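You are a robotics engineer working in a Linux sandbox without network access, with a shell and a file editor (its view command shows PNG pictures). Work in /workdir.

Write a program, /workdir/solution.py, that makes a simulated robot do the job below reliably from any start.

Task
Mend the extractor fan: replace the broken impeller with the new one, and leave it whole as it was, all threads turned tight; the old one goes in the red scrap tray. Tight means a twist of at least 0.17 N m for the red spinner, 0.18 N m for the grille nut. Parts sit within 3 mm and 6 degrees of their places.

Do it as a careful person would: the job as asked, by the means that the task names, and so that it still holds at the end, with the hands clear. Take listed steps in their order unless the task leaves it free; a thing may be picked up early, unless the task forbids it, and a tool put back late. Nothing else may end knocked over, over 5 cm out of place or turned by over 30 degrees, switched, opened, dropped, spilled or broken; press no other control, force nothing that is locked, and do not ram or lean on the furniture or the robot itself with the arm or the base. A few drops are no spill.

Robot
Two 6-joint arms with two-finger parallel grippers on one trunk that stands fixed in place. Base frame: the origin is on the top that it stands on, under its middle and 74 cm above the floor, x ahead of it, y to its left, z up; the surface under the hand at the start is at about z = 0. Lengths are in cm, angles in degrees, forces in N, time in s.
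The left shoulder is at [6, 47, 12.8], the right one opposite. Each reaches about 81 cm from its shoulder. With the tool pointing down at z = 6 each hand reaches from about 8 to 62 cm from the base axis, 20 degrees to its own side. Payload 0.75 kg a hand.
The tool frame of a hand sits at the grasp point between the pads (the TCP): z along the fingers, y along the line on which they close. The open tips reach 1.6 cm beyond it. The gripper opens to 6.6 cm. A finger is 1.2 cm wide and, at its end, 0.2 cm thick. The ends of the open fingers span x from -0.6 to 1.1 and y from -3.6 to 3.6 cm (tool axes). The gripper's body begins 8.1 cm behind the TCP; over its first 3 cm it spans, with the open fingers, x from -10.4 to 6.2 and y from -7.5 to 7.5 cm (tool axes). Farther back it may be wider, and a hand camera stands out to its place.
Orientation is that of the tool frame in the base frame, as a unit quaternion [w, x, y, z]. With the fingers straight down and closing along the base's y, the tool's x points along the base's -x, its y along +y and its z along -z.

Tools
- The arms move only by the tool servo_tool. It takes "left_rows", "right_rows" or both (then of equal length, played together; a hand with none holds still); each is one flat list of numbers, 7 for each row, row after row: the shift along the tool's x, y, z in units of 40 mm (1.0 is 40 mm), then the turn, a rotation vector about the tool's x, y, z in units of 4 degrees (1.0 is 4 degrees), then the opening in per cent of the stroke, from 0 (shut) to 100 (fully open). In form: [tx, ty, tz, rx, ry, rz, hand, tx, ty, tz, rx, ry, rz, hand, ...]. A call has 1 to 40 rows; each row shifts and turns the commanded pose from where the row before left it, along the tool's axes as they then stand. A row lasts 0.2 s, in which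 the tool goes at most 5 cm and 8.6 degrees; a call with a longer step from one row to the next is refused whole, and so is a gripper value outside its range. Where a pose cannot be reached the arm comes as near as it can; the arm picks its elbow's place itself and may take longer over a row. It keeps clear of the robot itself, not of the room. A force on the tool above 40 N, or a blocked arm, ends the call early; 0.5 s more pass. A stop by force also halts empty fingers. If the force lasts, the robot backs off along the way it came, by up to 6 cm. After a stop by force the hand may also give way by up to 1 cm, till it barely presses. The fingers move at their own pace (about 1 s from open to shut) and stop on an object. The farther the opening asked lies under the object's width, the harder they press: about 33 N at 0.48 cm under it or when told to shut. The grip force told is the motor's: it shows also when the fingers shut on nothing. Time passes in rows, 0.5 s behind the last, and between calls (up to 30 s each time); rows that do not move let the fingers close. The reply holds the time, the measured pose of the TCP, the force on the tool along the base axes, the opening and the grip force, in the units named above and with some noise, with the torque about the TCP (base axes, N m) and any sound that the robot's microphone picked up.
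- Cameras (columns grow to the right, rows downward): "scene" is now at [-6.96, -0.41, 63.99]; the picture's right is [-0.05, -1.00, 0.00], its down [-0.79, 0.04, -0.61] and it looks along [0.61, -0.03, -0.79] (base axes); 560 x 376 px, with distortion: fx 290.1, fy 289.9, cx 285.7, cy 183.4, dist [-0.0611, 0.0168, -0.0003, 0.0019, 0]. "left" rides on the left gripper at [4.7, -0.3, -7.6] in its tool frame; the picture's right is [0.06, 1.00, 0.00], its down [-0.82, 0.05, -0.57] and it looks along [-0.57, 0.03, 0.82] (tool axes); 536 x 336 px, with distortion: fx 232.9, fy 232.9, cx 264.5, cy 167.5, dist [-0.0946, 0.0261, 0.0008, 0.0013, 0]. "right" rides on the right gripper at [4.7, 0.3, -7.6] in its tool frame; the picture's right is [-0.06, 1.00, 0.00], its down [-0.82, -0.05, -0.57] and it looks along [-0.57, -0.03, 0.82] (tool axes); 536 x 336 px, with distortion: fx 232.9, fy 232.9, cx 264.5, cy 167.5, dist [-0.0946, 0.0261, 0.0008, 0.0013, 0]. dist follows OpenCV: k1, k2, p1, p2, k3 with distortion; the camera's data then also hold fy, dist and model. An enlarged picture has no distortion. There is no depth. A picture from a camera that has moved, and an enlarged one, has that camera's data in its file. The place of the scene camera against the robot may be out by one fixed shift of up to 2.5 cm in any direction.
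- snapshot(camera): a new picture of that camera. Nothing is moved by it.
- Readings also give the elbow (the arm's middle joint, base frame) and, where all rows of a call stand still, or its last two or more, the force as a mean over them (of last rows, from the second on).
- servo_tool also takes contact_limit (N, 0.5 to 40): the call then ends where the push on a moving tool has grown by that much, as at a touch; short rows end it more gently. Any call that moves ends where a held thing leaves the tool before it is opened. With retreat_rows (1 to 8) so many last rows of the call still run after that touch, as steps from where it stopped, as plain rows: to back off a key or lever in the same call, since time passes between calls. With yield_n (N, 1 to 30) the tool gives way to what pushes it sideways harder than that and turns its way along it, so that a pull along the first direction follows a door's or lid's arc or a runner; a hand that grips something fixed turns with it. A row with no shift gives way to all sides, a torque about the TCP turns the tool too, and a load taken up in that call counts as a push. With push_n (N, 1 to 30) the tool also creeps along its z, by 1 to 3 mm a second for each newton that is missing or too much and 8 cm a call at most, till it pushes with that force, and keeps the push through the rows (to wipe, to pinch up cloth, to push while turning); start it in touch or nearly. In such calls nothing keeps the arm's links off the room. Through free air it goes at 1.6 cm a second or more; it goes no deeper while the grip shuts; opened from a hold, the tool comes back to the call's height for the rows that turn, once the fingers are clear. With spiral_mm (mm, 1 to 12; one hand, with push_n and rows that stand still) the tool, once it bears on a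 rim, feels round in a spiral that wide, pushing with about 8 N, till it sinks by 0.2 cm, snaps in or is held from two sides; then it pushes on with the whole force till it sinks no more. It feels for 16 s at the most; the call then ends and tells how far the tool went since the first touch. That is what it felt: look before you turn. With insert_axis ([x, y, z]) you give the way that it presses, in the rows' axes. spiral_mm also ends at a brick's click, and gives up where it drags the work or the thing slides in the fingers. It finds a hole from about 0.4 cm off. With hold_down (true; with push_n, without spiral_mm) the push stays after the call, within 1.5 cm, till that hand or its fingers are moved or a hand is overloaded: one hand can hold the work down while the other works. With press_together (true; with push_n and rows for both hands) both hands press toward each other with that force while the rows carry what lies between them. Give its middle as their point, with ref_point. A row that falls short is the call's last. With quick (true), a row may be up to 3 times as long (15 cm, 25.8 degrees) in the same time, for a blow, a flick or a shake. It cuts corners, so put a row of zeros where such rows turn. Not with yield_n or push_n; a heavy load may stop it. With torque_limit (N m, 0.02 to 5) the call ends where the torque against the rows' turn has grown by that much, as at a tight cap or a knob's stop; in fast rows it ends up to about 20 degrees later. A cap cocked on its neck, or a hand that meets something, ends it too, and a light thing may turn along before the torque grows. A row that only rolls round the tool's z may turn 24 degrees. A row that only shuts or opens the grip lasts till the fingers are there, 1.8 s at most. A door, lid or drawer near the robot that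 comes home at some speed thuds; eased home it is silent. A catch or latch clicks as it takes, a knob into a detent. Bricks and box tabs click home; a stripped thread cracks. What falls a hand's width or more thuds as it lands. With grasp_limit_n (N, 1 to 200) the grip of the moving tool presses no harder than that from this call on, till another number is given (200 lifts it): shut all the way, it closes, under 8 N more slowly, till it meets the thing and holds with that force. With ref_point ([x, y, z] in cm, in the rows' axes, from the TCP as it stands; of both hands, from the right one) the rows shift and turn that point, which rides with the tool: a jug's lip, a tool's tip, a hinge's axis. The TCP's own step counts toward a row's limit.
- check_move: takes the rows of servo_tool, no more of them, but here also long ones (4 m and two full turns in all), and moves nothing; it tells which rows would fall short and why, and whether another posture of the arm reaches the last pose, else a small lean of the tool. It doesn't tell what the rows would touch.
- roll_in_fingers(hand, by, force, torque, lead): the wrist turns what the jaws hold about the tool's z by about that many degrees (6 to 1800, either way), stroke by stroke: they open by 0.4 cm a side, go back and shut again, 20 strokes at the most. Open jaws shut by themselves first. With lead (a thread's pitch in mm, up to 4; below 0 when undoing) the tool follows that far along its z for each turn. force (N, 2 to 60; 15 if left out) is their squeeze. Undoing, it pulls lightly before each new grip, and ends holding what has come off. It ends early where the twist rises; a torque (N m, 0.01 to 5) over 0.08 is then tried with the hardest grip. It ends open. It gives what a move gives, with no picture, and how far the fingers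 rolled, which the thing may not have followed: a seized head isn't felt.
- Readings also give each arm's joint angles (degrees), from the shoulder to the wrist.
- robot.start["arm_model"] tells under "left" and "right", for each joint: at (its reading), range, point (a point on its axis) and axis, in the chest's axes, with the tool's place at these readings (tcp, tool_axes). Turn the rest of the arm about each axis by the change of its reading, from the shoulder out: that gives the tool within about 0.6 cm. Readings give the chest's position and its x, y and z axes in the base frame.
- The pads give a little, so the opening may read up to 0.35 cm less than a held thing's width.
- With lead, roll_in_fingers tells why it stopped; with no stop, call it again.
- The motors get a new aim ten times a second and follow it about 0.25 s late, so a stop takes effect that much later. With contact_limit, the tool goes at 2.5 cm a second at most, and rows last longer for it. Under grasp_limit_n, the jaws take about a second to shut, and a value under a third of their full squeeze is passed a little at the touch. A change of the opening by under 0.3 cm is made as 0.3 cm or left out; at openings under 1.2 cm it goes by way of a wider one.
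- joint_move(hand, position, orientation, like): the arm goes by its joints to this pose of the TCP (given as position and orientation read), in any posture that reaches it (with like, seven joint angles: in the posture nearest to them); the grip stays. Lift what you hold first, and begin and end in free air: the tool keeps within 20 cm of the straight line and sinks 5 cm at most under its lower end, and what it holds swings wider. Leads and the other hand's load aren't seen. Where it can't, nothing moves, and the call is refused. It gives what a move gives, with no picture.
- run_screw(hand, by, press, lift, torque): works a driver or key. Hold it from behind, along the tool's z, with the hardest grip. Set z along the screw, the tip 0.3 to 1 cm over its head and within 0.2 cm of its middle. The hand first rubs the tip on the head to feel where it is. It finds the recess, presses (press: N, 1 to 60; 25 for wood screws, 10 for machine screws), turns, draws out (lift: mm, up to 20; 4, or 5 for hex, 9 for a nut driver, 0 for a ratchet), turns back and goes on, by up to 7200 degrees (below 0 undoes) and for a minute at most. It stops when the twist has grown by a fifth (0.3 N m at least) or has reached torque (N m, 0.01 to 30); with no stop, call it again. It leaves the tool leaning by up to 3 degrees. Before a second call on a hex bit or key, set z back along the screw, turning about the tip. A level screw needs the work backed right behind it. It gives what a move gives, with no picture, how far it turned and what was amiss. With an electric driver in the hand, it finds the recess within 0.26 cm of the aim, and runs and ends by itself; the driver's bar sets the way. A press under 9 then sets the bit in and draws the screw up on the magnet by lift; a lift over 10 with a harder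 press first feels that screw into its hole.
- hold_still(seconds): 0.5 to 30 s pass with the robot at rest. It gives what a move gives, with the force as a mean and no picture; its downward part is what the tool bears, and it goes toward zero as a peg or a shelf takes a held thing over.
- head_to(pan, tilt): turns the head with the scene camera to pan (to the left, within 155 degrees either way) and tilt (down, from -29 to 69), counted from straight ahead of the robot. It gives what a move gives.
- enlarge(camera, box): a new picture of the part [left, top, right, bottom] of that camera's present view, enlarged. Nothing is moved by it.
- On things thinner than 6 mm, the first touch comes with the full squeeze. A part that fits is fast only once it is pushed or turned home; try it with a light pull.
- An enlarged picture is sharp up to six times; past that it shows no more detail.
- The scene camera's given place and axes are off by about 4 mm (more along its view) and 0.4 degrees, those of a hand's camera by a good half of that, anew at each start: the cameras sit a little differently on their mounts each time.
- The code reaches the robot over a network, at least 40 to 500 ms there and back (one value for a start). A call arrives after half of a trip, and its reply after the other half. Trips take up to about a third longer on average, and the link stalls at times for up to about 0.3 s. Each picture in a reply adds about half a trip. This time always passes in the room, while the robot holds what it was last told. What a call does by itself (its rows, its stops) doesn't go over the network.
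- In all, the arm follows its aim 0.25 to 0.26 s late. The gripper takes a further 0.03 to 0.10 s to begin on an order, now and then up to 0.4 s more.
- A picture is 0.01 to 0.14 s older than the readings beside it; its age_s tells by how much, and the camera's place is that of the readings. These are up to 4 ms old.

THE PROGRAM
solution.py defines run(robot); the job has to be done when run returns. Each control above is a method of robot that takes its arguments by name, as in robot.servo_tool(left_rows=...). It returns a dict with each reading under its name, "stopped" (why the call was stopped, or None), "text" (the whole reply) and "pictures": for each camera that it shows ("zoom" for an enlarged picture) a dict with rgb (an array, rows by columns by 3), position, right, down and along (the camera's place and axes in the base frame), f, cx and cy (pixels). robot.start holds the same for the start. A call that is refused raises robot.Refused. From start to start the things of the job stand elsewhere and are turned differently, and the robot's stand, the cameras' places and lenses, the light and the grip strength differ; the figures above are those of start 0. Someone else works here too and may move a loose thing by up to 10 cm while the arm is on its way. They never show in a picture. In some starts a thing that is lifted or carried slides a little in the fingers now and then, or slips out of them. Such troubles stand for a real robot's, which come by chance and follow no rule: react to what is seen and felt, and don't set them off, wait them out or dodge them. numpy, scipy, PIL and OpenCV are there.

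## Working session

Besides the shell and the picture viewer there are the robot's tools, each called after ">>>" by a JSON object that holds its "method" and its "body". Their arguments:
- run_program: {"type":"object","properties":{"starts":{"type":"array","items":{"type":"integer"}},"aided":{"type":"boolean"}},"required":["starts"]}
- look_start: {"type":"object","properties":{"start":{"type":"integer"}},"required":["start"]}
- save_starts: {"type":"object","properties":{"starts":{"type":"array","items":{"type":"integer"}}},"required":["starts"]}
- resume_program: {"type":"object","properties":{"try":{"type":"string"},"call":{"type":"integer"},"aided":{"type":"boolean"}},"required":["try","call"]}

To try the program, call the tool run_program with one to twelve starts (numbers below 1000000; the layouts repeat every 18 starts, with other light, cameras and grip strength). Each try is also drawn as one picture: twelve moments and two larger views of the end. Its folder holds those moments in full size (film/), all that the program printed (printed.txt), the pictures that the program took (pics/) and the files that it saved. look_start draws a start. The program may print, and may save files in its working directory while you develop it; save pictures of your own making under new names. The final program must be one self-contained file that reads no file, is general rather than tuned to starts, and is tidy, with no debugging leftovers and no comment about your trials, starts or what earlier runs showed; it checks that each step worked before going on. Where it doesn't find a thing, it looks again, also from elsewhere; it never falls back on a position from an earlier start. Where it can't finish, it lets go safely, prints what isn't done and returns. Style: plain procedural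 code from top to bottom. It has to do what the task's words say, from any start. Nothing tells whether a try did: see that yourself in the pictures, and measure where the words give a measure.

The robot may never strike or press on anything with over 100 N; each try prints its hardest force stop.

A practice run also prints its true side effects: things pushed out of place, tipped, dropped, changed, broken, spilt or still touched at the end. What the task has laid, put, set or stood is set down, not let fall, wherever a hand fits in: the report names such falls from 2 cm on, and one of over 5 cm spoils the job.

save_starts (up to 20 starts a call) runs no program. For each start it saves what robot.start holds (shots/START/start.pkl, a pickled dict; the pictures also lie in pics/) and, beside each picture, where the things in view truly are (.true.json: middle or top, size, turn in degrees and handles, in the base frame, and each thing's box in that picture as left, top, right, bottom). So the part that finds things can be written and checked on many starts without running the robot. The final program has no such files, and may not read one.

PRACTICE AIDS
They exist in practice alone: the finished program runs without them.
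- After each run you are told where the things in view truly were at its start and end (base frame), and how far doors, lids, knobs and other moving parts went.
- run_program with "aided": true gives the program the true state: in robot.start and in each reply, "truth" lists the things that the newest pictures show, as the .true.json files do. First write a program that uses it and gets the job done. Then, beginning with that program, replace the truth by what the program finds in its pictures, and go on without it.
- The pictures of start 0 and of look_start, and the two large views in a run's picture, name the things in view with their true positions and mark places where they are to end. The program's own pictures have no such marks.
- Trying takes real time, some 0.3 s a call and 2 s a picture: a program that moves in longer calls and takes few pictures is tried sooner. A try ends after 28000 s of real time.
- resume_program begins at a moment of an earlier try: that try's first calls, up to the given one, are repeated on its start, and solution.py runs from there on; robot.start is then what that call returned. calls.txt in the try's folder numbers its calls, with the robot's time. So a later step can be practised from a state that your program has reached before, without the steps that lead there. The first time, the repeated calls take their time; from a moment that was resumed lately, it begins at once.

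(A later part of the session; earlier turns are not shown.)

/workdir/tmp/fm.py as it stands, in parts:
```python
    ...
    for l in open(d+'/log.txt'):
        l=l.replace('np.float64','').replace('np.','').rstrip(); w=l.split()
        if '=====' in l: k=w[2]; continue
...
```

>>> {"method": "run_program", "body": {"starts": [164,165,166,167,168,169,170,171,172,173,174,175], "aided": true}}

```text
start 164: the program ran to its end; ended at 2246 s after 1402 calls; force stops 0; side effects: none; picture: runs/027_start164/film.png
truly, at the start (base frame, cm): extractor fan housing middle [33.9, 12.1, 5.8], turned -123.0 degrees; new impeller middle [34.8, -11.7, 2.0], turned 126.0 degrees; dust filter middle [33.9, 12.1, 8.2], turned -123.0 degrees; fan grille middle [33.9, 12.1, 9.2], turned -123.0 degrees; grille nut middle [37.4, 17.5, 10.3], turned -123.0 degrees; grille nut middle [30.5, 6.7, 10.3], turned -123.0 degrees; red scrap tray top [35.2, -30.3, 1.1], turned -92.0 degrees; grey work board middle [30.4, -3.1, 0.8], turned -92.0 degrees; leaflet middle [57.4, 7.1, 13.3], turned -90.0 degrees; red scrap tray middle [35.2, -30.3, 1.8], turned -92.0 degrees; orange t-shirt middle [38.3, 48.4, 3.8], its own corners (two of the hem, then the upper outer ends) [[32.4, 47.8, 0.5], [36.7, 48.2, 0.5], [41.5, 38.3, 0.5], [33.8, 55.9, 0.7]], the middle of its top edge [47.1, 47.3, 0.5], 21% lying open; white laundry tray middle [38.0, 47.5, 2.3], turned -90.0 degrees
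truly, at the end (base frame, cm): extractor fan housing middle [34.0, 12.0, 5.8], turned -122.0 degrees; dust filter middle [34.0, 12.1, 8.2], turned -123.0 degrees; fan grille middle [34.0, 12.1, 9.2], turned -123.0 degrees; grille nut middle [37.4, 17.4, 10.3], turned 131.0 degrees; grille nut middle [30.5, 6.6, 10.3], turned 113.0 degrees; broken impeller middle [34.4, -29.5, 2.4], turned 52.0 degrees; red scrap tray top [35.1, -30.3, 1.1], turned -92.0 degrees; red scrap tray middle [35.1, -30.3, 1.8], turned -92.0 degrees; orange t-shirt middle [38.3, 48.4, 3.8], its own corners (two of the hem, then the upper outer ends) [[32.4, 47.8, 0.5], [36.7, 48.2, 0.5], [41.5, 38.3, 0.5], [33.8, 55.9, 0.7]], the middle of its top edge [47.1, 47.3, 0.5], 21% lying open; white laundry tray middle [38.0, 47.5, 2.3], turned -90.0 degrees; grey work board middle [30.2, -3.1, 0.8], turned -92.0 degrees; purple towel middle [59.9, 43.8, 2.2], its own corners [[62.3, 54.2, 0.3], [55.3, 40.5, 0.3], [57.7, 29.6, 0.3], [68.5, 52.3, 0.3]], 23% lying open
{9: 12.5}
FINISHED 2246.0 real 2784

start 165: the program ran to its end; ended at 2511 s after 1284 calls; force stops 0; side effects: none; picture: runs/027_start165/film.png
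truly, at the start (base frame, cm): extractor fan housing middle [27.8, 15.5, 5.8], turned -52.0 degrees; new impeller middle [25.0, -12.3, 2.0], turned -87.0 degrees; dust filter middle [27.8, 15.5, 8.2], turned -52.0 degrees; fan grille middle [27.8, 15.5, 9.2], turned -52.0 degrees; grille nut middle [23.8, 20.5, 10.3], turned -52.0 degrees; grille nut middle [31.8, 10.5, 10.3], turned -52.0 degrees; red scrap tray top [30.8, -27.4, 1.1], turned -91.0 degrees; leaflet middle [52.5, 12.5, 13.3], turned -90.0 degrees; red scrap tray middle [30.8, -27.4, 1.8], turned -91.0 degrees; grey work board middle [25.2, -0.3, 0.8], turned -91.0 degrees; orange t-shirt middle [33.3, 53.4, 3.8], its own corners (two of the hem, then the upper outer ends) [[27.3, 52.9, 0.5], [31.7, 53.2, 0.5], [36.5, 43.3, 0.5], [28.8, 60.9, 0.7]], the middle of its top edge [42.1, 52.3, 0.5], 21% lying open; white laundry tray middle [33.0, 52.5, 2.3], turned -90.0 degrees
truly, at the end (base frame, cm): extractor fan housing middle [27.6, 15.4, 5.8], turned -53.0 degrees; dust filter middle [27.6, 15.4, 8.2], turned -53.0 degrees; fan grille middle [27.6, 15.4, 9.2], turned -53.0 degrees; grille nut middle [23.8, 20.4, 10.3], turned -145.0 degrees; grille nut middle [31.5, 10.3, 10.3], turned -105.0 degrees; broken impeller middle [31.1, -27.1, 2.4], turned 70.0 degrees; red scrap tray top [30.7, -27.4, 1.1], turned -91.0 degrees; red scrap tray middle [30.7, -27.4, 1.8], turned -91.0 degrees; orange t-shirt middle [33.3, 53.4, 3.8], its own corners (two of the hem, then the upper outer ends) [[27.3, 52.9, 0.5], [31.7, 53.2, 0.5], [36.5, 43.3, 0.5], [28.8, 60.9, 0.7]], the middle of its top edge [42.1, 52.3, 0.5], 21% lying open; white laundry tray middle [33.0, 52.5, 2.3], turned -90.0 degrees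; leaflet middle [52.5, 12.5, 13.3], turned -90.0 degrees; grey work board middle [25.1, -0.3, 0.8], turned -91.0 degrees; purple towel middle [54.9, 48.8, 2.2], its own corners [[57.3, 59.2, 0.3], [50.3, 45.5, 0.3], [52.7, 34.6, 0.3], [63.5, 57.3, 0.3]], 23% lying open
{9: 1.9}
FINISHED 2510.6 real 2857

start 166: the program ran to its end; ended at 2186 s after 1378 calls; force stops 0; side effects: none; picture: runs/027_start166/film.png
truly, at the start (base frame, cm): extractor fan housing middle [35.6, 6.5, 5.8], turned -131.0 degrees; new impeller middle [33.4, -15.5, 2.0], turned 99.0 degrees; dust filter middle [35.6, 6.5, 8.2], turned -131.0 degrees; fan grille middle [35.6, 6.5, 9.2], turned -131.0 degrees; grille nut middle [39.7, 11.3, 10.3], turned -131.0 degrees; grille nut middle [31.4, 1.6, 10.3], turned -131.0 degrees; red scrap tray top [38.5, -28.8, 1.1], turned -90.0 degrees; red scrap tray middle [38.5, -28.8, 1.8], turned -90.0 degrees; grey work board middle [32.5, -1.8, 0.8], turned -90.0 degrees; leaflet middle [57.5, 7.5, 13.3], turned -90.0 degrees; orange t-shirt middle [38.3, 48.4, 3.8], its own corners (two of the hem, then the upper outer ends) [[32.4, 47.8, 0.5], [36.7, 48.2, 0.5], [41.5, 38.3, 0.5], [33.8, 55.9, 0.7]], the middle of its top edge [47.1, 47.3, 0.5], 21% lying open; white laundry tray middle [38.0, 47.5, 2.3], turned -90.0 degrees
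truly, at the end (base frame, cm): extractor fan housing middle [35.6, 6.3, 5.8], turned -130.0 degrees; dust filter middle [35.7, 6.4, 8.2], turned -130.0 degrees; fan grille middle [35.7, 6.5, 9.2], turned -130.0 degrees; grille nut middle [39.8, 11.2, 10.3], turned 154.0 degrees; grille nut middle [31.5, 1.4, 10.3], turned 149.0 degrees; broken impeller middle [37.6, -28.6, 2.4], turned 46.0 degrees; red scrap tray top [38.4, -28.7, 1.1], turned -90.0 degrees; red scrap tray middle [38.4, -28.7, 1.8], turned -90.0 degrees; orange t-shirt middle [38.3, 48.4, 3.8], its own corners (two of the hem, then the upper outer ends) [[32.4, 47.8, 0.5], [36.7, 48.2, 0.5], [41.5, 38.3, 0.5], [33.8, 55.9, 0.7]], the middle of its top edge [47.1, 47.3, 0.5], 21% lying open; white laundry tray middle [38.0, 47.5, 2.3], turned -90.0 degrees; grey work board middle [32.4, -1.8, 0.8], turned -90.0 degrees
{9: 12.8}
FINISHED 2186.0 real 2620

start 167: the program ran to its end; ended at 2250 s after 1393 calls; force stops 0; side effects: none; picture: runs/027_start167/film.png
truly, at the start (base frame, cm): extractor fan housing middle [29.9, 16.2, 5.8], turned -84.0 degrees; new impeller middle [31.0, -6.2, 2.0], turned -148.0 degrees; dust filter middle [29.9, 16.2, 8.2], turned -84.0 degrees; fan grille middle [29.9, 16.2, 9.2], turned -84.0 degrees; grille nut middle [29.2, 22.6, 10.3], turned -84.0 degrees; grille nut middle [30.5, 9.8, 10.3], turned -84.0 degrees; red scrap tray top [33.5, -23.8, 1.1], turned -90.0 degrees; leaflet middle [52.5, 12.5, 13.3], turned -90.0 degrees; grey work board middle [27.5, 3.2, 0.8], turned -90.0 degrees; orange t-shirt middle [33.3, 53.4, 3.8], its own corners (two of the hem, then the upper outer ends) [[27.3, 52.9, 0.5], [31.7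, 53.2, 0.5], [36.5, 43.3, 0.5], [28.8, 60.9, 0.7]], the middle of its top edge [42.1, 52.3, 0.5], 21% lying open; white laundry tray middle [33.0, 52.5, 2.3], turned -90.0 degrees; red scrap tray middle [33.5, -23.8, 1.8], turned -90.0 degrees; purple towel middle [54.9, 48.8, 2.2], its own corners [[57.3, 59.2, 0.3], [50.3, 45.5, 0.3], [52.7, 34.6, 0.3], [63.5, 57.3, 0.3]], 23% lying open
truly, at the end (base frame, cm): extractor fan housing middle [30.2, 16.4, 5.8], turned -84.0 degrees; dust filter middle [30.2, 16.4, 8.2], turned -84.0 degrees; fan grille middle [30.1, 16.3, 9.2], turned -84.0 degrees; grille nut middle [29.5, 22.8, 10.3], turned -132.0 degrees; grille nut middle [30.8, 10.1, 10.3], turned -177.0 degrees; broken impeller middle [33.8, -23.6, 2.4], turned 38.0 degrees; red scrap tray top [33.4, -23.8, 1.1], turned -90.0 degrees; red scrap tray middle [33.4, -23.8, 1.8], turned -90.0 degrees; orange t-shirt middle [33.3, 53.4, 3.8], its own corners (two of the hem, then the upper outer ends) [[27.3, 52.9, 0.5], [31.7, 53.2, 0.5], [36.5, 43.3, 0.5], [28.8, 60.9, 0.7]], the middle of its top edge [42.1, 52.3, 0.5], 21% lying open; white laundry tray middle [33.0, 52.5, 2.3], turned -90.0 degrees; grey work board middle [27.3, 3.2, 0.8], turned -90.0 degrees; leaflet middle [52.5, 12.5, 13.3], turned -90.0 degrees; purple towel middle [54.9, 48.8, 2.2], its own corners [[57.3, 59.2, 0.3], [50.3, 45.5, 0.3], [52.7, 34.6, 0.3], [63.5, 57.3, 0.3]], 23% lying open
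{9: 14.0}
FINISHED 2249.3 real 2632

start 168: the program ran to its end; ended at 2400 s after 1540 calls; force stops 0; side effects: none; picture: runs/027_start168/film.png
truly, at the start (base frame, cm): extractor fan housing middle [29.4, 8.7, 5.8], turned -127.0 degrees; new impeller middle [33.4, -10.2, 2.0], turned -61.0 degrees; dust filter middle [29.4, 8.7, 8.2], turned -127.0 degrees; fan grille middle [29.4, 8.7, 9.2], turned -127.0 degrees; grille nut middle [33.3, 13.8, 10.3], turned -127.0 degrees; grille nut middle [25.5, 3.6, 10.3], turned -127.0 degrees; red scrap tray top [33.5, -23.8, 1.1], turned -90.0 degrees; leaflet middle [52.5, 12.5, 13.3], turned -90.0 degrees; grey work board middle [27.5, 3.2, 0.8], turned -90.0 degrees; red scrap tray middle [33.5, -23.8, 1.8], turned -90.0 degrees; orange t-shirt middle [33.3, 53.4, 3.8], its own corners (two of the hem, then the upper outer ends) [[27.4, 52.8, 0.5], [31.7, 53.2, 0.5], [36.5, 43.3, 0.5], [28.8, 60.9, 0.7]], the middle of its top edge [42.1, 52.3, 0.5], 21% lying open; white laundry tray middle [33.0, 52.5, 2.3], turned -90.0 degrees
truly, at the end (base frame, cm): extractor fan housing middle [29.2, 8.8, 5.8], turned -127.0 degrees; dust filter middle [29.3, 8.9, 8.2], turned -126.0 degrees; fan grille middle [29.3, 8.7, 9.2], turned -127.0 degrees; grille nut middle [33.1, 13.9, 10.3], turned 144.0 degrees; grille nut middle [25.4, 3.7, 10.3], turned -162.0 degrees; broken impeller middle [33.8, -23.6, 2.4], turned 43.0 degrees; red scrap tray top [33.3, -23.7, 1.1], turned -90.0 degrees; red scrap tray middle [33.3, -23.7, 1.8], turned -90.0 degrees; orange t-shirt middle [33.3, 53.4, 3.8], its own corners (two of the hem, then the upper outer ends) [[27.4, 52.8, 0.5], [31.7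, 53.2, 0.5], [36.5, 43.3, 0.5], [28.8, 60.9, 0.7]], the middle of its top edge [42.1, 52.3, 0.5], 21% lying open; white laundry tray middle [33.0, 52.5, 2.3], turned -90.0 degrees; grey work board middle [27.3, 3.3, 0.8], turned -90.0 degrees; leaflet middle [52.5, 12.5, 13.3], turned -90.0 degrees; purple towel middle [54.9, 48.8, 2.2], its own corners [[57.3, 59.2, 0.3], [50.3, 45.5, 0.3], [52.7, 34.6, 0.3], [63.5, 57.3, 0.3]], 23% lying open
{9: 13.5}
FINISHED 2399.5 real 2980

start 169: the program ran to its end; ended at 1624 s after 951 calls; force stops 0; side effects: none; picture: runs/027_start169/film.png
truly, at the start (base frame, cm): extractor fan housing middle [26.4, 9.7, 5.8], turned -116.0 degrees; new impeller middle [34.4, -10.3, 2.0], turned 156.0 degrees; dust filter middle [26.4, 9.7, 8.2], turned -116.0 degrees; fan grille middle [26.4, 9.7, 9.2], turned -116.0 degrees; grille nut middle [29.2, 15.4, 10.3], turned -116.0 degrees; grille nut middle [23.5, 3.9, 10.3], turned -116.0 degrees; red scrap tray top [33.5, -23.8, 1.1], turned -90.0 degrees; leaflet middle [52.5, 12.5, 13.3], turned -90.0 degrees; grey work board middle [27.5, 3.2, 0.8], turned -90.0 degrees; red scrap tray middle [33.5, -23.8, 1.8], turned -90.0 degrees; orange t-shirt middle [33.3, 53.4, 3.8], its own corners (two of the hem, then the upper outer ends) [[27.3, 52.9, 0.5], [31.7, 53.2, 0.5], [36.5, 43.3, 0.5], [28.8, 60.9, 0.7]], the middle of its top edge [42.1, 52.3, 0.5], 21% lying open; white laundry tray middle [33.0, 52.5, 2.3], turned -90.0 degrees
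truly, at the end (base frame, cm): extractor fan housing middle [26.5, 9.7, 5.8], turned 87.0 degrees; dust filter middle [26.6, 9.6, 8.2], turned 86.0 degrees; fan grille middle [2.3, 13.4, 2.0], turned 94.0 degrees; grille nut middle [9.3, 30.1, 0.7], turned -40.0 degrees; grille nut middle [5.7, 27.2, 0.7], turned 162.0 degrees; broken impeller middle [34.1, -23.4, 2.4], turned 44.0 degrees; red scrap tray top [33.5, -23.8, 1.1], turned -90.0 degrees; red scrap tray middle [33.5, -23.8, 1.8], turned -90.0 degrees; orange t-shirt middle [33.3, 53.4, 3.8], its own corners (two of the hem, then the upper outer ends) [[27.3, 52.9, 0.5], [31.7, 53.2, 0.5], [36.5, 43.3, 0.5], [28.8, 60.9, 0.7]], the middle of its top edge [42.1, 52.3, 0.5], 21% lying open; white laundry tray middle [33.0, 52.5, 2.3], turned -90.0 degrees; grey work board middle [27.5, 3.2, 0.8], turned -90.0 degrees; leaflet middle [52.5, 12.5, 13.3], turned -90.0 degrees; purple towel middle [54.9, 48.8, 2.2], its own corners [[57.3, 59.2, 0.3], [50.3, 45.5, 0.3], [52.7, 34.6, 0.3], [63.5, 57.3, 0.3]], 23% lying open
{9: 6.6}
Mishap: the grille is not to be found
Mishap: the grille is not to be found
Mishap: the grille is not to be found
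k (most recent call last):
  File "solution.py", line 1967, in dev_run
    persist(globals()[name], thing); S.k += 1; checkpoint('%02d' % S.k)
    ~~~~~~~^^^^^^^^^^^^^^^^^^^^^^^^
  File "solution.py", line 1839, in persist
    raise Trouble(trouble)
<run_path>.Trouble: the grille is not to be found

start 170: the program ran to its end; ended at 2503 s after 1303 calls; force stops 0; side effects: none; picture: runs/027_start170/film.png
truly, at the start (base frame, cm): extractor fan housing middle [31.1, 4.9, 5.8], turned -78.0 degrees; new impeller middle [23.0, -12.9, 2.0], turned -90.0 degrees; dust filter middle [31.1, 4.9, 8.2], turned -78.0 degrees; fan grille middle [31.1, 4.9, 9.2], turned -78.0 degrees; grille nut middle [29.8, 11.1, 10.3], turned -78.0 degrees; grille nut middle [32.4, -1.4, 10.3], turned -78.0 degrees; red scrap tray top [33.5, -23.8, 1.1], turned -90.0 degrees; leaflet middle [52.5, 12.5, 13.3], turned -90.0 degrees; red scrap tray middle [33.5, -23.8, 1.8], turned -90.0 degrees; grey work board middle [27.5, 3.2, 0.8], turned -90.0 degrees
truly, at the end (base frame, cm): extractor fan housing middle [31.4, 5.2, 5.8], turned -78.0 degrees; dust filter middle [31.4, 5.3, 8.2], turned -79.0 degrees; fan grille middle [31.3, 5.2, 9.2], turned -78.0 degrees; grille nut middle [30.1, 11.4, 10.3], turned -157.0 degrees; grille nut middle [32.8, -1.1, 10.3], turned -161.0 degrees; broken impeller middle [33.8, -23.4, 2.4], turned 31.0 degrees; red scrap tray top [33.5, -23.7, 1.1], turned -90.0 degrees; red scrap tray middle [33.5, -23.7, 1.8], turned -90.0 degrees; orange t-shirt middle [33.3, 53.4, 3.8], its own corners (two of the hem, then the upper outer ends) [[27.3, 52.9, 0.5], [31.7, 53.2, 0.5], [36.5, 43.3, 0.5], [28.8, 60.9, 0.7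]], the middle of its top edge [42.1, 52.3, 0.5], 21% lying open; white laundry tray middle [33.0, 52.5, 2.3], turned -90.0 degrees; grey work board middle [27.4, 3.3, 0.8], turned -90.0 degrees; leaflet middle [52.5, 12.5, 13.3], turned -90.0 degrees; purple towel middle [54.9, 48.8, 2.2], its own corners [[57.3, 59.2, 0.3], [50.3, 45.5, 0.3], [52.7, 34.6, 0.3], [63.5, 57.3, 0.3]], 23% lying open
{9: 5.3}
FINISHED 2501.8 real 2996

start 171: the program ran to its end; ended at 1932 s after 1239 calls; force stops 0; side effects: none; picture: runs/027_start171/film.png
truly, at the start (base frame, cm): extractor fan housing middle [20.4, 3.3, 5.8], turned -132.0 degrees; new impeller middle [23.0, -12.9, 2.0], turned -90.0 degrees; dust filter middle [20.4, 3.3, 8.2], turned -132.0 degrees; fan grille middle [20.4, 3.3, 9.2], turned -132.0 degrees; grille nut middle [24.8, 8.0, 10.3], turned -132.0 degrees; grille nut middle [16.1, -1.4, 10.3], turned -132.0 degrees; red scrap tray top [33.5, -23.8, 1.1], turned -90.0 degrees; red scrap tray middle [33.5, -23.8, 1.8], turned -90.0 degrees; grey work board middle [27.5, 3.2, 0.8], turned -90.0 degrees; leaflet middle [52.5, 12.5, 13.3], turned -90.0 degrees
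truly, at the end (base frame, cm): extractor fan housing middle [20.9, 3.4, 5.8], turned -132.0 degrees; dust filter middle [20.8, 3.4, 8.2], turned -130.0 degrees; fan grille middle [20.8, 3.4, 9.2], turned -132.0 degrees; grille nut middle [25.2, 8.2, 10.3], turned 136.0 degrees; grille nut middle [16.6, -1.4, 10.3], turned 93.0 degrees; broken impeller middle [33.6, -23.6, 2.4], turned 56.0 degrees; red scrap tray top [33.4, -23.8, 1.1], turned -90.0 degrees; red scrap tray middle [33.4, -23.8, 1.8], turned -90.0 degrees; orange t-shirt middle [33.3, 53.4, 3.8], its own corners (two of the hem, then the upper outer ends) [[27.4, 52.8, 0.5], [31.7, 53.2, 0.5], [36.5, 43.3, 0.5], [28.8, 60.9, 0.7]], the middle of its top edge [42.1, 52.3, 0.5], 21% lying open; white laundry tray middle [33.0, 52.5, 2.3], turned -90.0 degrees; grey work board middle [27.4, 3.2, 0.8], turned -90.0 degrees; leaflet middle [52.5, 12.5, 13.3], turned -90.0 degrees; purple towel middle [54.9, 48.8, 2.2], its own corners [[57.3, 59.2, 0.3], [50.3, 45.5, 0.3], [52.7, 34.6, 0.3], [63.5, 57.3, 0.3]], 23% lying open
{9: 6.0}
FINISHED 1931.4 real 2405

start 172: the program ran to its end; ended at 2365 s after 1321 calls; force stops 0; side effects: none; picture: runs/027_start172/film.png
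truly, at the start (base frame, cm): extractor fan housing middle [28.8, 8.1, 5.8], turned -79.0 degrees; new impeller middle [33.1, -9.9, 2.0], turned -5.0 degrees; dust filter middle [28.8, 8.1, 8.2], turned -79.0 degrees; fan grille middle [28.8, 8.1, 9.2], turned -79.0 degrees; grille nut middle [27.6, 14.4, 10.3], turned -79.0 degrees; grille nut middle [30.0, 1.8, 10.3], turned -79.0 degrees; red scrap tray top [33.5, -23.8, 1.1], turned -90.0 degrees; red scrap tray middle [33.5, -23.8, 1.8], turned -90.0 degrees; leaflet middle [52.5, 12.5, 13.3], turned -90.0 degrees; grey work board middle [27.5, 3.2, 0.8], turned -90.0 degrees; orange t-shirt middle [33.3, 53.4, 3.8], its own corners (two of the hem, then the upper outer ends) [[27.4, 52.8, 0.5], [31.7, 53.2, 0.5], [36.5, 43.3, 0.5], [28.8, 60.9, 0.7]], the middle of its top edge [42.1, 52.3, 0.5], 21% lying open; white laundry tray middle [33.0, 52.5, 2.3], turned -90.0 degrees
truly, at the end (base frame, cm): extractor fan housing middle [29.2, 8.1, 5.8], turned -79.0 degrees; dust filter middle [29.2, 8.1, 8.2], turned -79.0 degrees; fan grille middle [29.1, 8.2, 9.2], turned -79.0 degrees; grille nut middle [28.0, 14.4, 10.3], turned -163.0 degrees; grille nut middle [30.4, 1.9, 10.3], turned -163.0 degrees; broken impeller middle [33.5, -24.0, 2.4], turned 60.0 degrees; red scrap tray top [33.4, -23.8, 1.1], turned -90.0 degrees; red scrap tray middle [33.4, -23.8, 1.8], turned -90.0 degrees; orange t-shirt middle [33.3, 53.4, 3.8], its own corners (two of the hem, then the upper outer ends) [[27.4, 52.8, 0.5], [31.7, 53.2, 0.5], [36.5, 43.3, 0.5], [28.8, 60.9, 0.7]], the middle of its top edge [42.1, 52.3, 0.5], 21% lying open; white laundry tray middle [33.0, 52.5, 2.3], turned -90.0 degrees; grey work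 board middle [27.4, 3.2, 0.8], turned -90.0 degrees; leaflet middle [52.5, 12.5, 13.3], turned -90.0 degrees; purple towel middle [54.9, 48.8, 2.2], its own corners [[57.3, 59.2, 0.3], [50.3, 45.5, 0.3], [52.7, 34.6, 0.3], [63.5, 57.3, 0.3]], 23% lying open
{9: 1.2}
FINISHED 2364.5 real 2735

start 173: the program ran to its end; ended at 2369 s after 1397 calls; force stops 0; side effects: none; picture: runs/027_start173/film.png
truly, at the start (base frame, cm): extractor fan housing middle [29.7, 4.9, 5.8], turned -70.0 degrees; new impeller middle [23.0, -12.9, 2.0], turned -90.0 degrees; dust filter middle [29.7, 4.9, 8.2], turned -70.0 degrees; fan grille middle [29.7, 4.9, 9.2], turned -70.0 degrees; grille nut middle [27.5, 10.9, 10.3], turned -70.0 degrees; grille nut middle [32.0, -1.1, 10.3], turned -70.0 degrees; red scrap tray top [33.5, -23.8, 1.1], turned -90.0 degrees; leaflet middle [53.2, 12.4, 13.3], turned -89.0 degrees; grey work board middle [27.5, 3.2, 0.8], turned -90.0 degrees; red scrap tray middle [33.5, -23.8, 1.8], turned -90.0 degrees
truly, at the end (base frame, cm): extractor fan housing middle [30.0, 5.2, 5.8], turned -70.0 degrees; dust filter middle [29.9, 5.3, 8.2], turned -69.0 degrees; fan grille middle [29.9, 5.1, 9.2], turned -70.0 degrees; grille nut middle [27.8, 11.2, 10.3], turned -157.0 degrees; grille nut middle [32.2, -0.8, 10.3], turned 160.0 degrees; broken impeller middle [33.5, -23.3, 2.4], turned 34.0 degrees; red scrap tray top [33.4, -23.8, 1.1], turned -90.0 degrees; red scrap tray middle [33.4, -23.8, 1.8], turned -90.0 degrees; orange t-shirt middle [33.3, 53.4, 3.8], its own corners (two of the hem, then the upper outer ends) [[27.4, 52.8, 0.5], [31.7, 53.2, 0.5], [36.5, 43.3, 0.5], [28.8, 60.9, 0.7]], the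 middle of its top edge [42.1, 52.3, 0.5], 21% lying open; white laundry tray middle [33.0, 52.5, 2.3], turned -90.0 degrees; grey work board middle [27.4, 3.2, 0.8], turned -90.0 degrees; leaflet middle [53.2, 12.4, 13.3], turned -89.0 degrees; purple towel middle [54.9, 48.8, 2.2], its own corners [[57.3, 59.2, 0.3], [50.3, 45.5, 0.3], [52.7, 34.6, 0.3], [63.5, 57.3, 0.3]], 23% lying open
{9: 15.4}
FINISHED 2368.4 real 2908

start 174: the program ran to its end; ended at 2140 s after 1342 calls; force stops 0; side effects: none; picture: runs/027_start174/film.png
truly, at the start (base frame, cm): extractor fan housing middle [36.7, 2.7, 5.8], turned -82.0 degrees; new impeller middle [27.2, -14.8, 2.0], turned 82.0 degrees; dust filter middle [36.7, 2.7, 8.2], turned -82.0 degrees; fan grille middle [36.7, 2.7, 9.2], turned -82.0 degrees; grille nut middle [35.8, 9.0, 10.3], turned -82.0 degrees; grille nut middle [37.6, -3.7, 10.3], turned -82.0 degrees; red scrap tray top [38.5, -33.8, 1.1], turned -90.0 degrees; grey work board middle [32.5, -6.8, 0.8], turned -90.0 degrees; red scrap tray middle [38.5, -33.8, 1.8], turned -90.0 degrees; leaflet middle [57.5, 2.5, 13.3], turned -90.0 degrees; orange t-shirt middle [38.3, 43.4, 3.8], its own corners (two of the hem, then the upper outer ends) [[32.4, 42.8, 0.5], [36.7, 43.2, 0.5], [41.5, 33.3, 0.5], [33.8, 50.9, 0.7]], the middle of its top edge [47.1, 42.3, 0.5], 21% lying open; white laundry tray middle [38.0, 42.5, 2.3], turned -90.0 degrees
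truly, at the end (base frame, cm): extractor fan housing middle [36.8, 2.8, 5.8], turned -82.0 degrees; dust filter middle [36.8, 2.9, 8.2], turned -82.0 degrees; fan grille middle [36.7, 2.8, 9.2], turned -82.0 degrees; grille nut middle [35.9, 9.2, 10.3], turned -175.0 degrees; grille nut middle [37.7, -3.5, 10.3], turned -176.0 degrees; broken impeller middle [39.4, -33.0, 2.4], turned 43.0 degrees; red scrap tray top [38.4, -33.8, 1.1], turned -90.0 degrees; red scrap tray middle [38.4, -33.8, 1.8], turned -90.0 degrees; orange t-shirt middle [38.3, 43.4, 3.8], its own corners (two of the hem, then the upper outer ends) [[32.4, 42.8, 0.5], [36.7, 43.2, 0.5], [41.5, 33.3, 0.5], [33.8, 50.9, 0.7]], the middle of its top edge [47.1, 42.3, 0.5], 21% lying open; white laundry tray middle [38.0, 42.5, 2.3], turned -90.0 degrees; grey work board middle [32.4, -6.8, 0.8], turned -90.0 degrees; purple towel middle [59.9, 38.8, 2.2], its own corners [[62.3, 49.2, 0.3], [55.3, 35.5, 0.3], [57.7, 24.6, 0.3], [68.5, 47.3, 0.3]], 23% lying open
{9: 0.6}
FINISHED 2139.5 real 2620

start 175: the program ran to its end; ended at 2542 s after 1301 calls; force stops 0; side effects: none; picture: runs/027_start175/film.png
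truly, at the start (base frame, cm): extractor fan housing middle [21.5, 3.1, 5.8], turned -46.0 degrees; new impeller middle [21.8, -13.8, 2.0], turned -90.0 degrees; dust filter middle [21.5, 3.1, 8.2], turned -46.0 degrees; fan grille middle [21.5, 3.1, 9.2], turned -46.0 degrees; grille nut middle [17.1, 7.7, 10.3], turned -46.0 degrees; grille nut middle [26.0, -1.5, 10.3], turned -46.0 degrees; red scrap tray top [32.2, -24.8, 1.1], turned -90.0 degrees; leaflet middle [53.1, 11.8, 13.3], turned -92.0 degrees; red scrap tray middle [32.2, -24.8, 1.8], turned -90.0 degrees; grey work board middle [26.4, 2.2, 0.8], turned -90.0 degrees
truly, at the end (base frame, cm): extractor fan housing middle [21.2, 2.9, 5.8], turned -47.0 degrees; dust filter middle [21.3, 2.9, 8.2], turned -47.0 degrees; fan grille middle [21.2, 3.0, 9.2], turned -47.0 degrees; grille nut middle [16.9, 7.6, 10.3], turned 173.0 degrees; grille nut middle [25.5, -1.8, 10.3], turned -128.0 degrees; broken impeller middle [32.0, -24.5, 2.4], turned 77.0 degrees; red scrap tray top [32.1, -24.7, 1.1], turned -91.0 degrees; red scrap tray middle [32.1, -24.7, 1.8], turned -91.0 degrees; orange t-shirt middle [33.3, 53.4, 3.8], its own corners (two of the hem, then the upper outer ends) [[27.4, 52.8, 0.5], [31.7, 53.2, 0.5], [36.5, 43.3, 0.5], [28.8, 60.9, 0.7]], the middle of its top edge [42.1, 52.3, 0.5], 21% lying open; white laundry tray middle [33.0, 52.5, 2.3], turned -90.0 degrees; grey work board middle [26.3, 2.3, 0.8], turned -91.0 degrees; leaflet middle [53.1, 11.8, 13.3], turned -92.0 degrees; purple towel middle [54.9, 48.8, 2.2], its own corners [[57.3, 59.2, 0.3], [50.3, 45.5, 0.3], [52.7, 34.6, 0.3], [63.5, 57.3, 0.3]], 23% lying open
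{9: 10.6}
FINISHED 2540.7 real 2935
```

```bash
cd /workdir; cp -r parts parts_027; for r in runs/027_*; do echo -n "${r##*start} "; awk '/===== 8/,/===== 9/' $r/log.txt | grep -E " (OFFSET|mount|nudge|see_filter|reach_round|DROPPED) " | sed -e 's/np.float64//g' | python3 -c "
import sys,re
o=[]
for l in sys.stdin:
    w=l.split(); f=w[1]; nums=re.findall(r'-?\d+\.?\d*',l.split(f,1)[1].split('T[')[0]); T=re.findall(r'z(\S+) y(\S+) t(\d+)',l)
    if f=='see_filter': o.append('SEE(%s)'%(','.join(nums[:2]+nums[5:6])))
    elif f=='reach_round': o.append('RRFAIL') if 'False' in l else 0
    elif T: o.append('%s t%s'%(f,T[0][2]))
print(' '.join(o))"; done; grep -h "DROPPED" runs/027_*/log.txt | sed 's/np.float64//g' | cut -c1-130; python3 st.py 027_start169 9 9 | cut -c1-900 | head -12
```

```text
164 mount t4 SEE(0.25,0.04,0.79) nudge t0 SEE(0.03,-0.05,0.34)
165 mount t4 SEE(-0.06,-0.32,-0.14) nudge t0 SEE(-0.02,-0.07,-0.07)
166 mount t4 SEE(0.17,-0.3,1.17) nudge t0 SEE(0.06,-0.07,0.37)
167 mount t0 SEE(-0.02,-0.15,0.71) nudge t0 SEE(0.01,-0.08,0.6)
168 mount t5 SEE(0.57,-0.24,0.71) nudge t0 SEE(-0.01,-0.1,72.75) mount t0 SEE(0.03,-0.08,0.55) nudge t0 SEE(-0.03,-0.11,0.65)
169 mount t5 SEE(0.62,0.21,0.56) nudge t0 SEE(0.01,-0.03,-0.61)
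170 mount t4 SEE(0.03,0.35,-0.12) nudge t0 SEE(-0.04,-0.06,-1.19)
171 mount t4 SEE(0.05,-0.35,0.76) nudge t0 SEE(-0.04,0.03,0.98)
172 RRFAIL RRFAIL mount t4 SEE(0.42,0.01,1.27) nudge t0 SEE(-0.06,-0.1,0.41)
173 mount t4 SEE(-0.06,-0.33,-0.44) nudge t0 SEE(0.0,-0.08,-0.16)
174 mount t5 SEE(0.42,0.18,0.8) nudge t0 SEE(-0.04,-0.09,-1.06)
175 mount t4 SEE(0.34,-0.18,1.21) nudge t0 SEE(-0.1,-0.09,0.14)
814 DROPPED grille [21.86, 14.5, 17.99, 0.86, 0.5] 3.12 T[gril [20.8, 15.3] z0.0 y79.0 t29]
776 DROPPED grille [25.59, 16.45, 17.83, -0.09, 0.37] 3.11 T[gril [19.0, 10.5] z0.5 y132.0 t28]
824 DROPPED grille [35.11, 19.87, 17.58, 0.67, 0.47] 3.12 T[gril [35.7, 18.8] z0.7 y92.0 t36]
785 DROPPED grille [15.8, 16.72, 17.56, -0.72, 0.21] 3.12 T[gril [16.3, 17.6] z0.0 y86.0 t29]
917 DROPPED grille [18.99, 10.83, 18.0, -0.59, 0.08] 3.13 T[gril [16.6, 10.3] z0.0 y88.0 t29]
820 DROPPED grille [21.17, 11.24, 17.66, -0.25, 0.61] 3.13 T[gril [2.2, 13.6] z-0.2 y97.0 t174]
770 DROPPED grille [25.03, 9.32, 17.72, 0.52, 0.71] 3.12 T[gril [22.1, 9.0] z1.0 y78.0 t39]
697 DROPPED grille [15.95, 6.34, 17.39, 0.41, 0.39] 3.13 T[gril [9.8, 9.5] z0.0 y67.0 t32]
789 DROPPED grille [27.38, 8.97, 17.56, 0.98, 1.18] 3.12 T[gril [27.1, 9.0] z6.9 y92.0 t11]
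826 DROPPED grille [13.79, 13.65, 17.57, -0.09, 0.28] 3.13 T[gril [10.5, 15.4] z0.0 y88.0 t6]
783 DROPPED grille [37.09, 2.92, 17.91, 0.17, 1.97] 3.12 T[gril [36.5, 2.9] z7.2 y92.0 t11]
729 DROPPED grille [12.39, 9.4, 17.56, -0.13, 0.32] 3.12 T[gril [10.8, 9.4] z0.0 y75.0 t32]

801 ===== 9 install grille
 805:spy(2.5,ok 4.46,15.04,0.0) 807:spy(1.5,ok 4.56,15.04,-0.14) T(3.3,15.4 z0.0 y90 t0) 818:TAKE T(3.4,15.4 z1.4 y90 t0)
 820 INJECT grille 6.6
 820 DROPPED grille [21.17, 11.24, 17.66, -0.25, 0.61] 3.13 T[gril [2.2, 13.6] z-0.2 y97.0 t174]
 824:spy(2.5,NO 21.12,11.25,0.7) T(2.3,13.4 z0.0 y94 t180) 824:spy(14,NO 21.12,11.25,0.7) T(2.3,13.4 z0.0 y94 t180) 824:SPY_FALLEN-FAIL T(2.3,13.4 z0.0 y94 t180)
 826:spy(2.5,NO 21.12,11.25,0.7) T(2.3,13.4 z0.0 y94 t180) 826:spy(14,NO 21.12,11.25,0.7) T(2.3,13.4 z0.0 y94 t180) 826:SPY_FALLEN-FAIL T(2.3,13.4 z0.0 y94 t180)
 828:spy(2.5,NO 21.12,11.25,0.7) T(2.3,13.4 z0.0 y94 t180) 828:spy(14,NO 21.12,11.25,0.7) T(2.3,13.4 z0.0 y94 t180) 828:SPY_FALLEN-FAIL T(2.3,13.4 z0.0 y94 t180)
 830:spy(2.5,NO 21.12,11.25,0.7) T(2.3,13.4 z0.0 y94 t180) 830:spy(14,NO 21.12,11.25,0.7) T(2.3,13.4 z0.0 y94 t180) 830:SPY_FALLEN-FAIL T(2.3,13.4 z0.0 y94 t180)
 835:spy(17,NO 21.12,11.25,0.7) T(2.3,13.4 z0.0 y94 t180) 838:spy(17,NO 21.12,11.25,0.7) T(2.3,13.4 z0.0 y94 t180) 841:spy(17,NO 21.12,11.25,0.7) T(2.3,13.4 z0.0 y94 t180) 844:spy(17,NO 21.12,11.25,0.7) T(2.3,13.4 z0.0 y94 t180) 847:spy(17,NO 21.12,11.25,0.7) T(2.3,13.4 z0.0 y94 t180) 850:spy(17,NO 21.12,11.25,0.7) T(2.3,13.4 z0.0 y94 t180) 853:spy(17,NO 21.12,11.25,0.7) T(2.3,13.4 z0.0 y94 t180) 856:spy(17,NO 21.12,11.25,0.7) T(2.3,13.4 z0.0 y94 t180) 859:spy(17,NO 21.12,11.25,0.7) T(2.3,13.4 z0.0 y94 t180) 859:LETGO[<run_path>.Trouble: the grille is not to be found]
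 866:spy(2.5,NO 21.12,11.25,0.7) T(2.3,13.4 z0.0 y94 t180) 866:spy(14,NO 21.12,11.25,0.7) T(2.3,13.4 z0.0 y94 t180) 866:SPY_FALLEN-FAIL T(2.3,13.4 z0.0 y94 t180)
 868:spy(2.5,NO 21.12,11.25,0.7) T(2.3,13.4 z0.0 y94 t180) 868:spy(14,NO 21.12,11.25,0.7) T(2.3,13.4 z0.0 y94 t180) 868:SPY_FALLEN-FAIL T(2.3,13.4 z0.0 y94 t180)
```

```bash
cd /workdir && for r in runs/027_*; do echo -n "${r##*start} "; grep -E " (twist_stroke|tighten) " $r/log.txt | sed -e 's/np.float64//g' | python3 -c "
import sys,re
o=[]
for l in sys.stdin:
    w=l.split(); f=w[1]; nums=re.findall(r'-?\d+\.?\d*',l.split(f,1)[1].split('T[')[0])
    o.append(nums[0] if f=='twist_stroke' else '|' if 'True' in l else 'FAIL|')
print(' '.join(o))"; done; for r in runs/027_*; do python3 st.py ${r##*/} 0 12 | grep -oE "[0-9]+:([A-Z_]+-FAIL|STOP\[[^]]{0,30}|LETGO|(seek|trac)-NONE|knob\(NONE|shut\()" | grep -v "STOP\[torque\|TAKE-FAIL" | tr '\n' ' ' | cut -c1-330 | sed "s/^/${r##*start} /"; echo; done
```

```text
164 0.21 0.34 | 0.05 0.13 0.3 | 0.07 0.18 0.32 |
165 0.27 0.33 | 0.14 0.2 0.31 | 0.12 0.22 0.3 |
166 0.23 0.3 | 0.09 0.24 0.31 | 0.07 0.2 0.32 |
167 0.24 0.29 | 0.02 0.18 0.32 | 0.09 0.17 0.32 |
168 0.32 | 0.05 0.05 0.05 0.04 0.19 0.29 | 0.1 0.25 0.3 |
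169 0.2 0.32 |
170 0.32 | 0.09 0.21 0.3 | 0.12 0.27 0.3 |
171 0.3 | 0.09 0.21 0.3 | 0.06 0.16 0.31 |
172 0.25 0.32 | 0.07 0.21 0.29 | 0.07 0.24 0.3 |
173 0.07 0.3 | 0.05 0.15 0.29 | 0.1 0.29 0.3 |
174 0.15 0.31 | 0.11 0.25 0.33 | 0.11 0.22 0.27 0.29 |
175 0.08 0.29 | 0.06 0.23 0.3 | 0.05 0.12 0.24 0.29 |
164 793:REACH_ROUND-FAIL 797:REACH_ROUND-FAIL 818:REACH_ROUND-FAIL 

165 780:REACH_ROUND-FAIL 

166 828:REACH_ROUND-FAIL 

167 789:REACH_ROUND-FAIL 

168 921:REACH_ROUND-FAIL 

169 824:SPY_FALLEN-FAIL 826:SPY_FALLEN-FAIL 828:SPY_FALLEN-FAIL 830:SPY_FALLEN-FAIL 859:LETGO 866:SPY_FALLEN-FAIL 868:SPY_FALLEN-FAIL 870:SPY_FALLEN-FAIL 872:SPY_FALLEN-FAIL 901:LETGO 908:SPY_FALLEN-FAIL 910:SPY_FALLEN-FAIL 912:SPY_FALLEN-FAIL 914:SPY_FALLEN-FAIL 943:LETGO 

170 431:REACH_ROUND-FAIL 434:REACH_ROUND-FAIL 774:REACH_ROUND-FAIL 

171 701:REACH_ROUND-FAIL 

172 399:SET_DOWN-FAIL 684:REACH_ROUND-FAIL 688:REACH_ROUND-FAIL 793:REACH_ROUND-FAIL 

173 830:REACH_ROUND-FAIL 834:REACH_ROUND-FAIL 

174 509:seek-NONE 787:REACH_ROUND-FAIL 

175 733:REACH_ROUND-FAIL 
```

```bash
cd /workdir && python3 st.py 027_start172 5 5 | cut -c1-1500;  python3 st.py 027_start174 6 7 480 530 | cut -c1-900; python3 st.py 027_start168 10 10 | cut -c1-1500; python3 st.py 027_start173 9 9 | cut -c1-1200
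```

```text
377 ===== 5 scrap broken impeller
 378:spy(14,ok 33.4,-23.63,0.7) 382:trac(0.76|-0.1,-0.09,-0.19) 393:TAKE T(29.5,8.3 z8.1 y92 t0)
 396:hold(ok 0.07,0.01,-3.34,-0.07,0.21 gap3.08) 399:sink(2.83 d-0.36,0.15 F-1.2) 399:SET_DOWN-FAIL T(22.1,-6.9 z2.2 y92 t0)
 402:hold(ok 0.07,0.01,-3.34,-0.05,0.32 gap3.08) 407:sink(1.31 d0.09,0.04 F10.2) 410:SET_DOWN T(20.2,-6.2 z0.7 y91 t0)
 411:spy(14,ok 33.42,-23.64,0.7) 414:spy(2.5,ok 19.68,-6.11,0.7) 417:spy(1.5,ok 19.54,-6.17,0.85) T(20.2,-6.2 z0.7 y91 t0) 426:TAKE T(20.1,-6.3 z2.1 y91 t0)
 427:spy(14,NO 33.42,-23.64,0.7) T(33.5,-23.8 z0.7 y-90 t0) 430:hold(ok 0.19,0.03,-3.35,0.38,-0.3 gap3.08) 436:sink(1.27 d-0.08,-0.06 F1.5) 439:SET_DOWN T(33.7,-24.0 z1.1 y60 t0)
 441:spy(2.5,ok 33.56,-23.91,0.7) 443:spy(2.5,ok 33.2,-23.91,1.1)

460 ===== 6 install new impeller
 483:sink(1.21 d0.02,0.18 F13.3) 486:SET_DOWN
 491:spy(2.5,ok 23.79,-7.09,0.7) 494:spy(1.5,ok 23.67,-6.99,0.94) 506:TAKE
 509:seek-NONE T(37.4,3.1 z0.7 y93 t0) 512:hold(ok 0.13,0.05,-3.34,0.06,0.17 gap3.07) 517:unsettled(0.12,0.17,-0.26) 523:hover(0.02,-0.01,0.04) 
532 ===== 7 install spinner


989 ===== 10 install grille nut
 1011:spy(2.5,ok 4.63,27.43,0.0) 1014:spy(1.5,ok 4.63,27.49,0.2) T(4.2,27.8 z0.0 y124 t0) 1025:TAKE T(4.3,27.7 z1.6 y125 t0)
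 1029:stud(0.0,-0.0) 1031:hold(ok -0.03,0.03,-1.95,-0.24,0.01 gap2.46) 1042:hover(0.12,-0.08,-0.02) 1045:sink(0.28 d0.02,0.01 F7.8) 1048:MOUNT T(29.6,14.8 z10.2 y166 t0)
 1060:knob(0.7/0.6) 1066:knob(0.66/0.51) 1074:knob(0.61/0.43) 1081:knob(0.51/0.34) 1089:knob(0.42/0.26) 1097:knob(0.35/0.17) 1104:knob(0.26/0.08) 1110:trac(0.95|-0.38,0.07,-3.07) 1110:knob(0.17/0.02) 1110:RUN_DOWN T(30.0,15.2 z9.7 y-126 t0)
 1130:sink(0.9 d-0.01,-0.19 F5.0) 1142:knob(0.19/0.02) 1164:TW(0.05 idle0.07 gap2.48) 1167:knob(0.16/0.02) 1189:TW(0.05 idle0.07 gap2.35) 1192:knob(0.13/0.02) 1212:TW(0.05 idle0.07 gap2.32) 1215:knob(0.11/0.02) 1236:TW(0.04 idle0.07 gap2.43) 1239:knob(0.06/0.02) 1261:TW(0.19 idle0.07 gap2.3) 1264:knob(0.06/0.02) 1281:TW(0.29 idle0.07 gap2.43) 1285:TIGHTEN T(29.3,15.4 z9.6 y53 t0)


809 ===== 9 install grille
 813:spy(2.5,ok 3.04,15.54,0.0) 815:spy(1.5,ok 3.05,15.53,-0.06) T(3.0,15.4 z0.0 y90 t0) 824:TAKE T(3.1,15.4 z1.6 y90 t0)
 826 INJECT grille 15.4
 826 DROPPED grille [13.79, 13.65, 17.57, -0.09, 0.28] 3.13 T[gril [10.5, 15.4] z0.0 y88.0 t6]
 830:spy(2.5,NO 13.69,13.63,0.7) T(10.5,15.4 z0.0 y88 t6) 830:spy(14,ok 10.81,15.41,0.0) 830:REACH_ROUND-FAIL T(10.5,15.4 z0.0 y88 t6)
 830:TAKE-FAIL T(10.5,15.4 z0.0 y88 t6)
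 832:spy(2.5,ok 10.82,15.36,0.0) 834:spy(1.5,ok 11.46,15.55,0.56) T(10.5,15.4 z0.0 y88 t6) 834:REACH_ROUND-FAIL T(10.5,15.4 z0.0 y88 t6)
 834:TAKE-FAIL T(10.5,15.4 z0.0 y88 t6)
 836:spy(2.5,ok 10.82,15.32,0.0) 838:spy(1.5,ok 11.48,15.54,0.53) T(10.5,15.4 z0.0 y88 t6) 849:TAKE T(10.5,15.4 z4.9 y88 t6)
 851:hold(ok -0.09,0.0,-4.24,0.61,-0.89 gap1.71) 855:sink(1.06 d-0.22,-0.11 F9.0) 858:SET_DOWN T(22.2,-6.9 z0.7 y89 t0)
 862:spy(2.5,ok 22.45,-6.52,0.7) 864:spy(1.5,ok 22.49,-6.52,0.61) T(22.2,-6.9 z0.7 y89 t0) 868:unsettled(0.02,0.17,-0.23) 873:TAKE T(22.3,-7.0 z1.9 y89 t0)
 878:hold(ok -0.03,0.09,-4.13,0.13,0.06 gap1.71) 887:hover(-0.03,-0.01,-0.07) 894:MOUNT T(29.1,10.2 z7.2 y87 t0)
```

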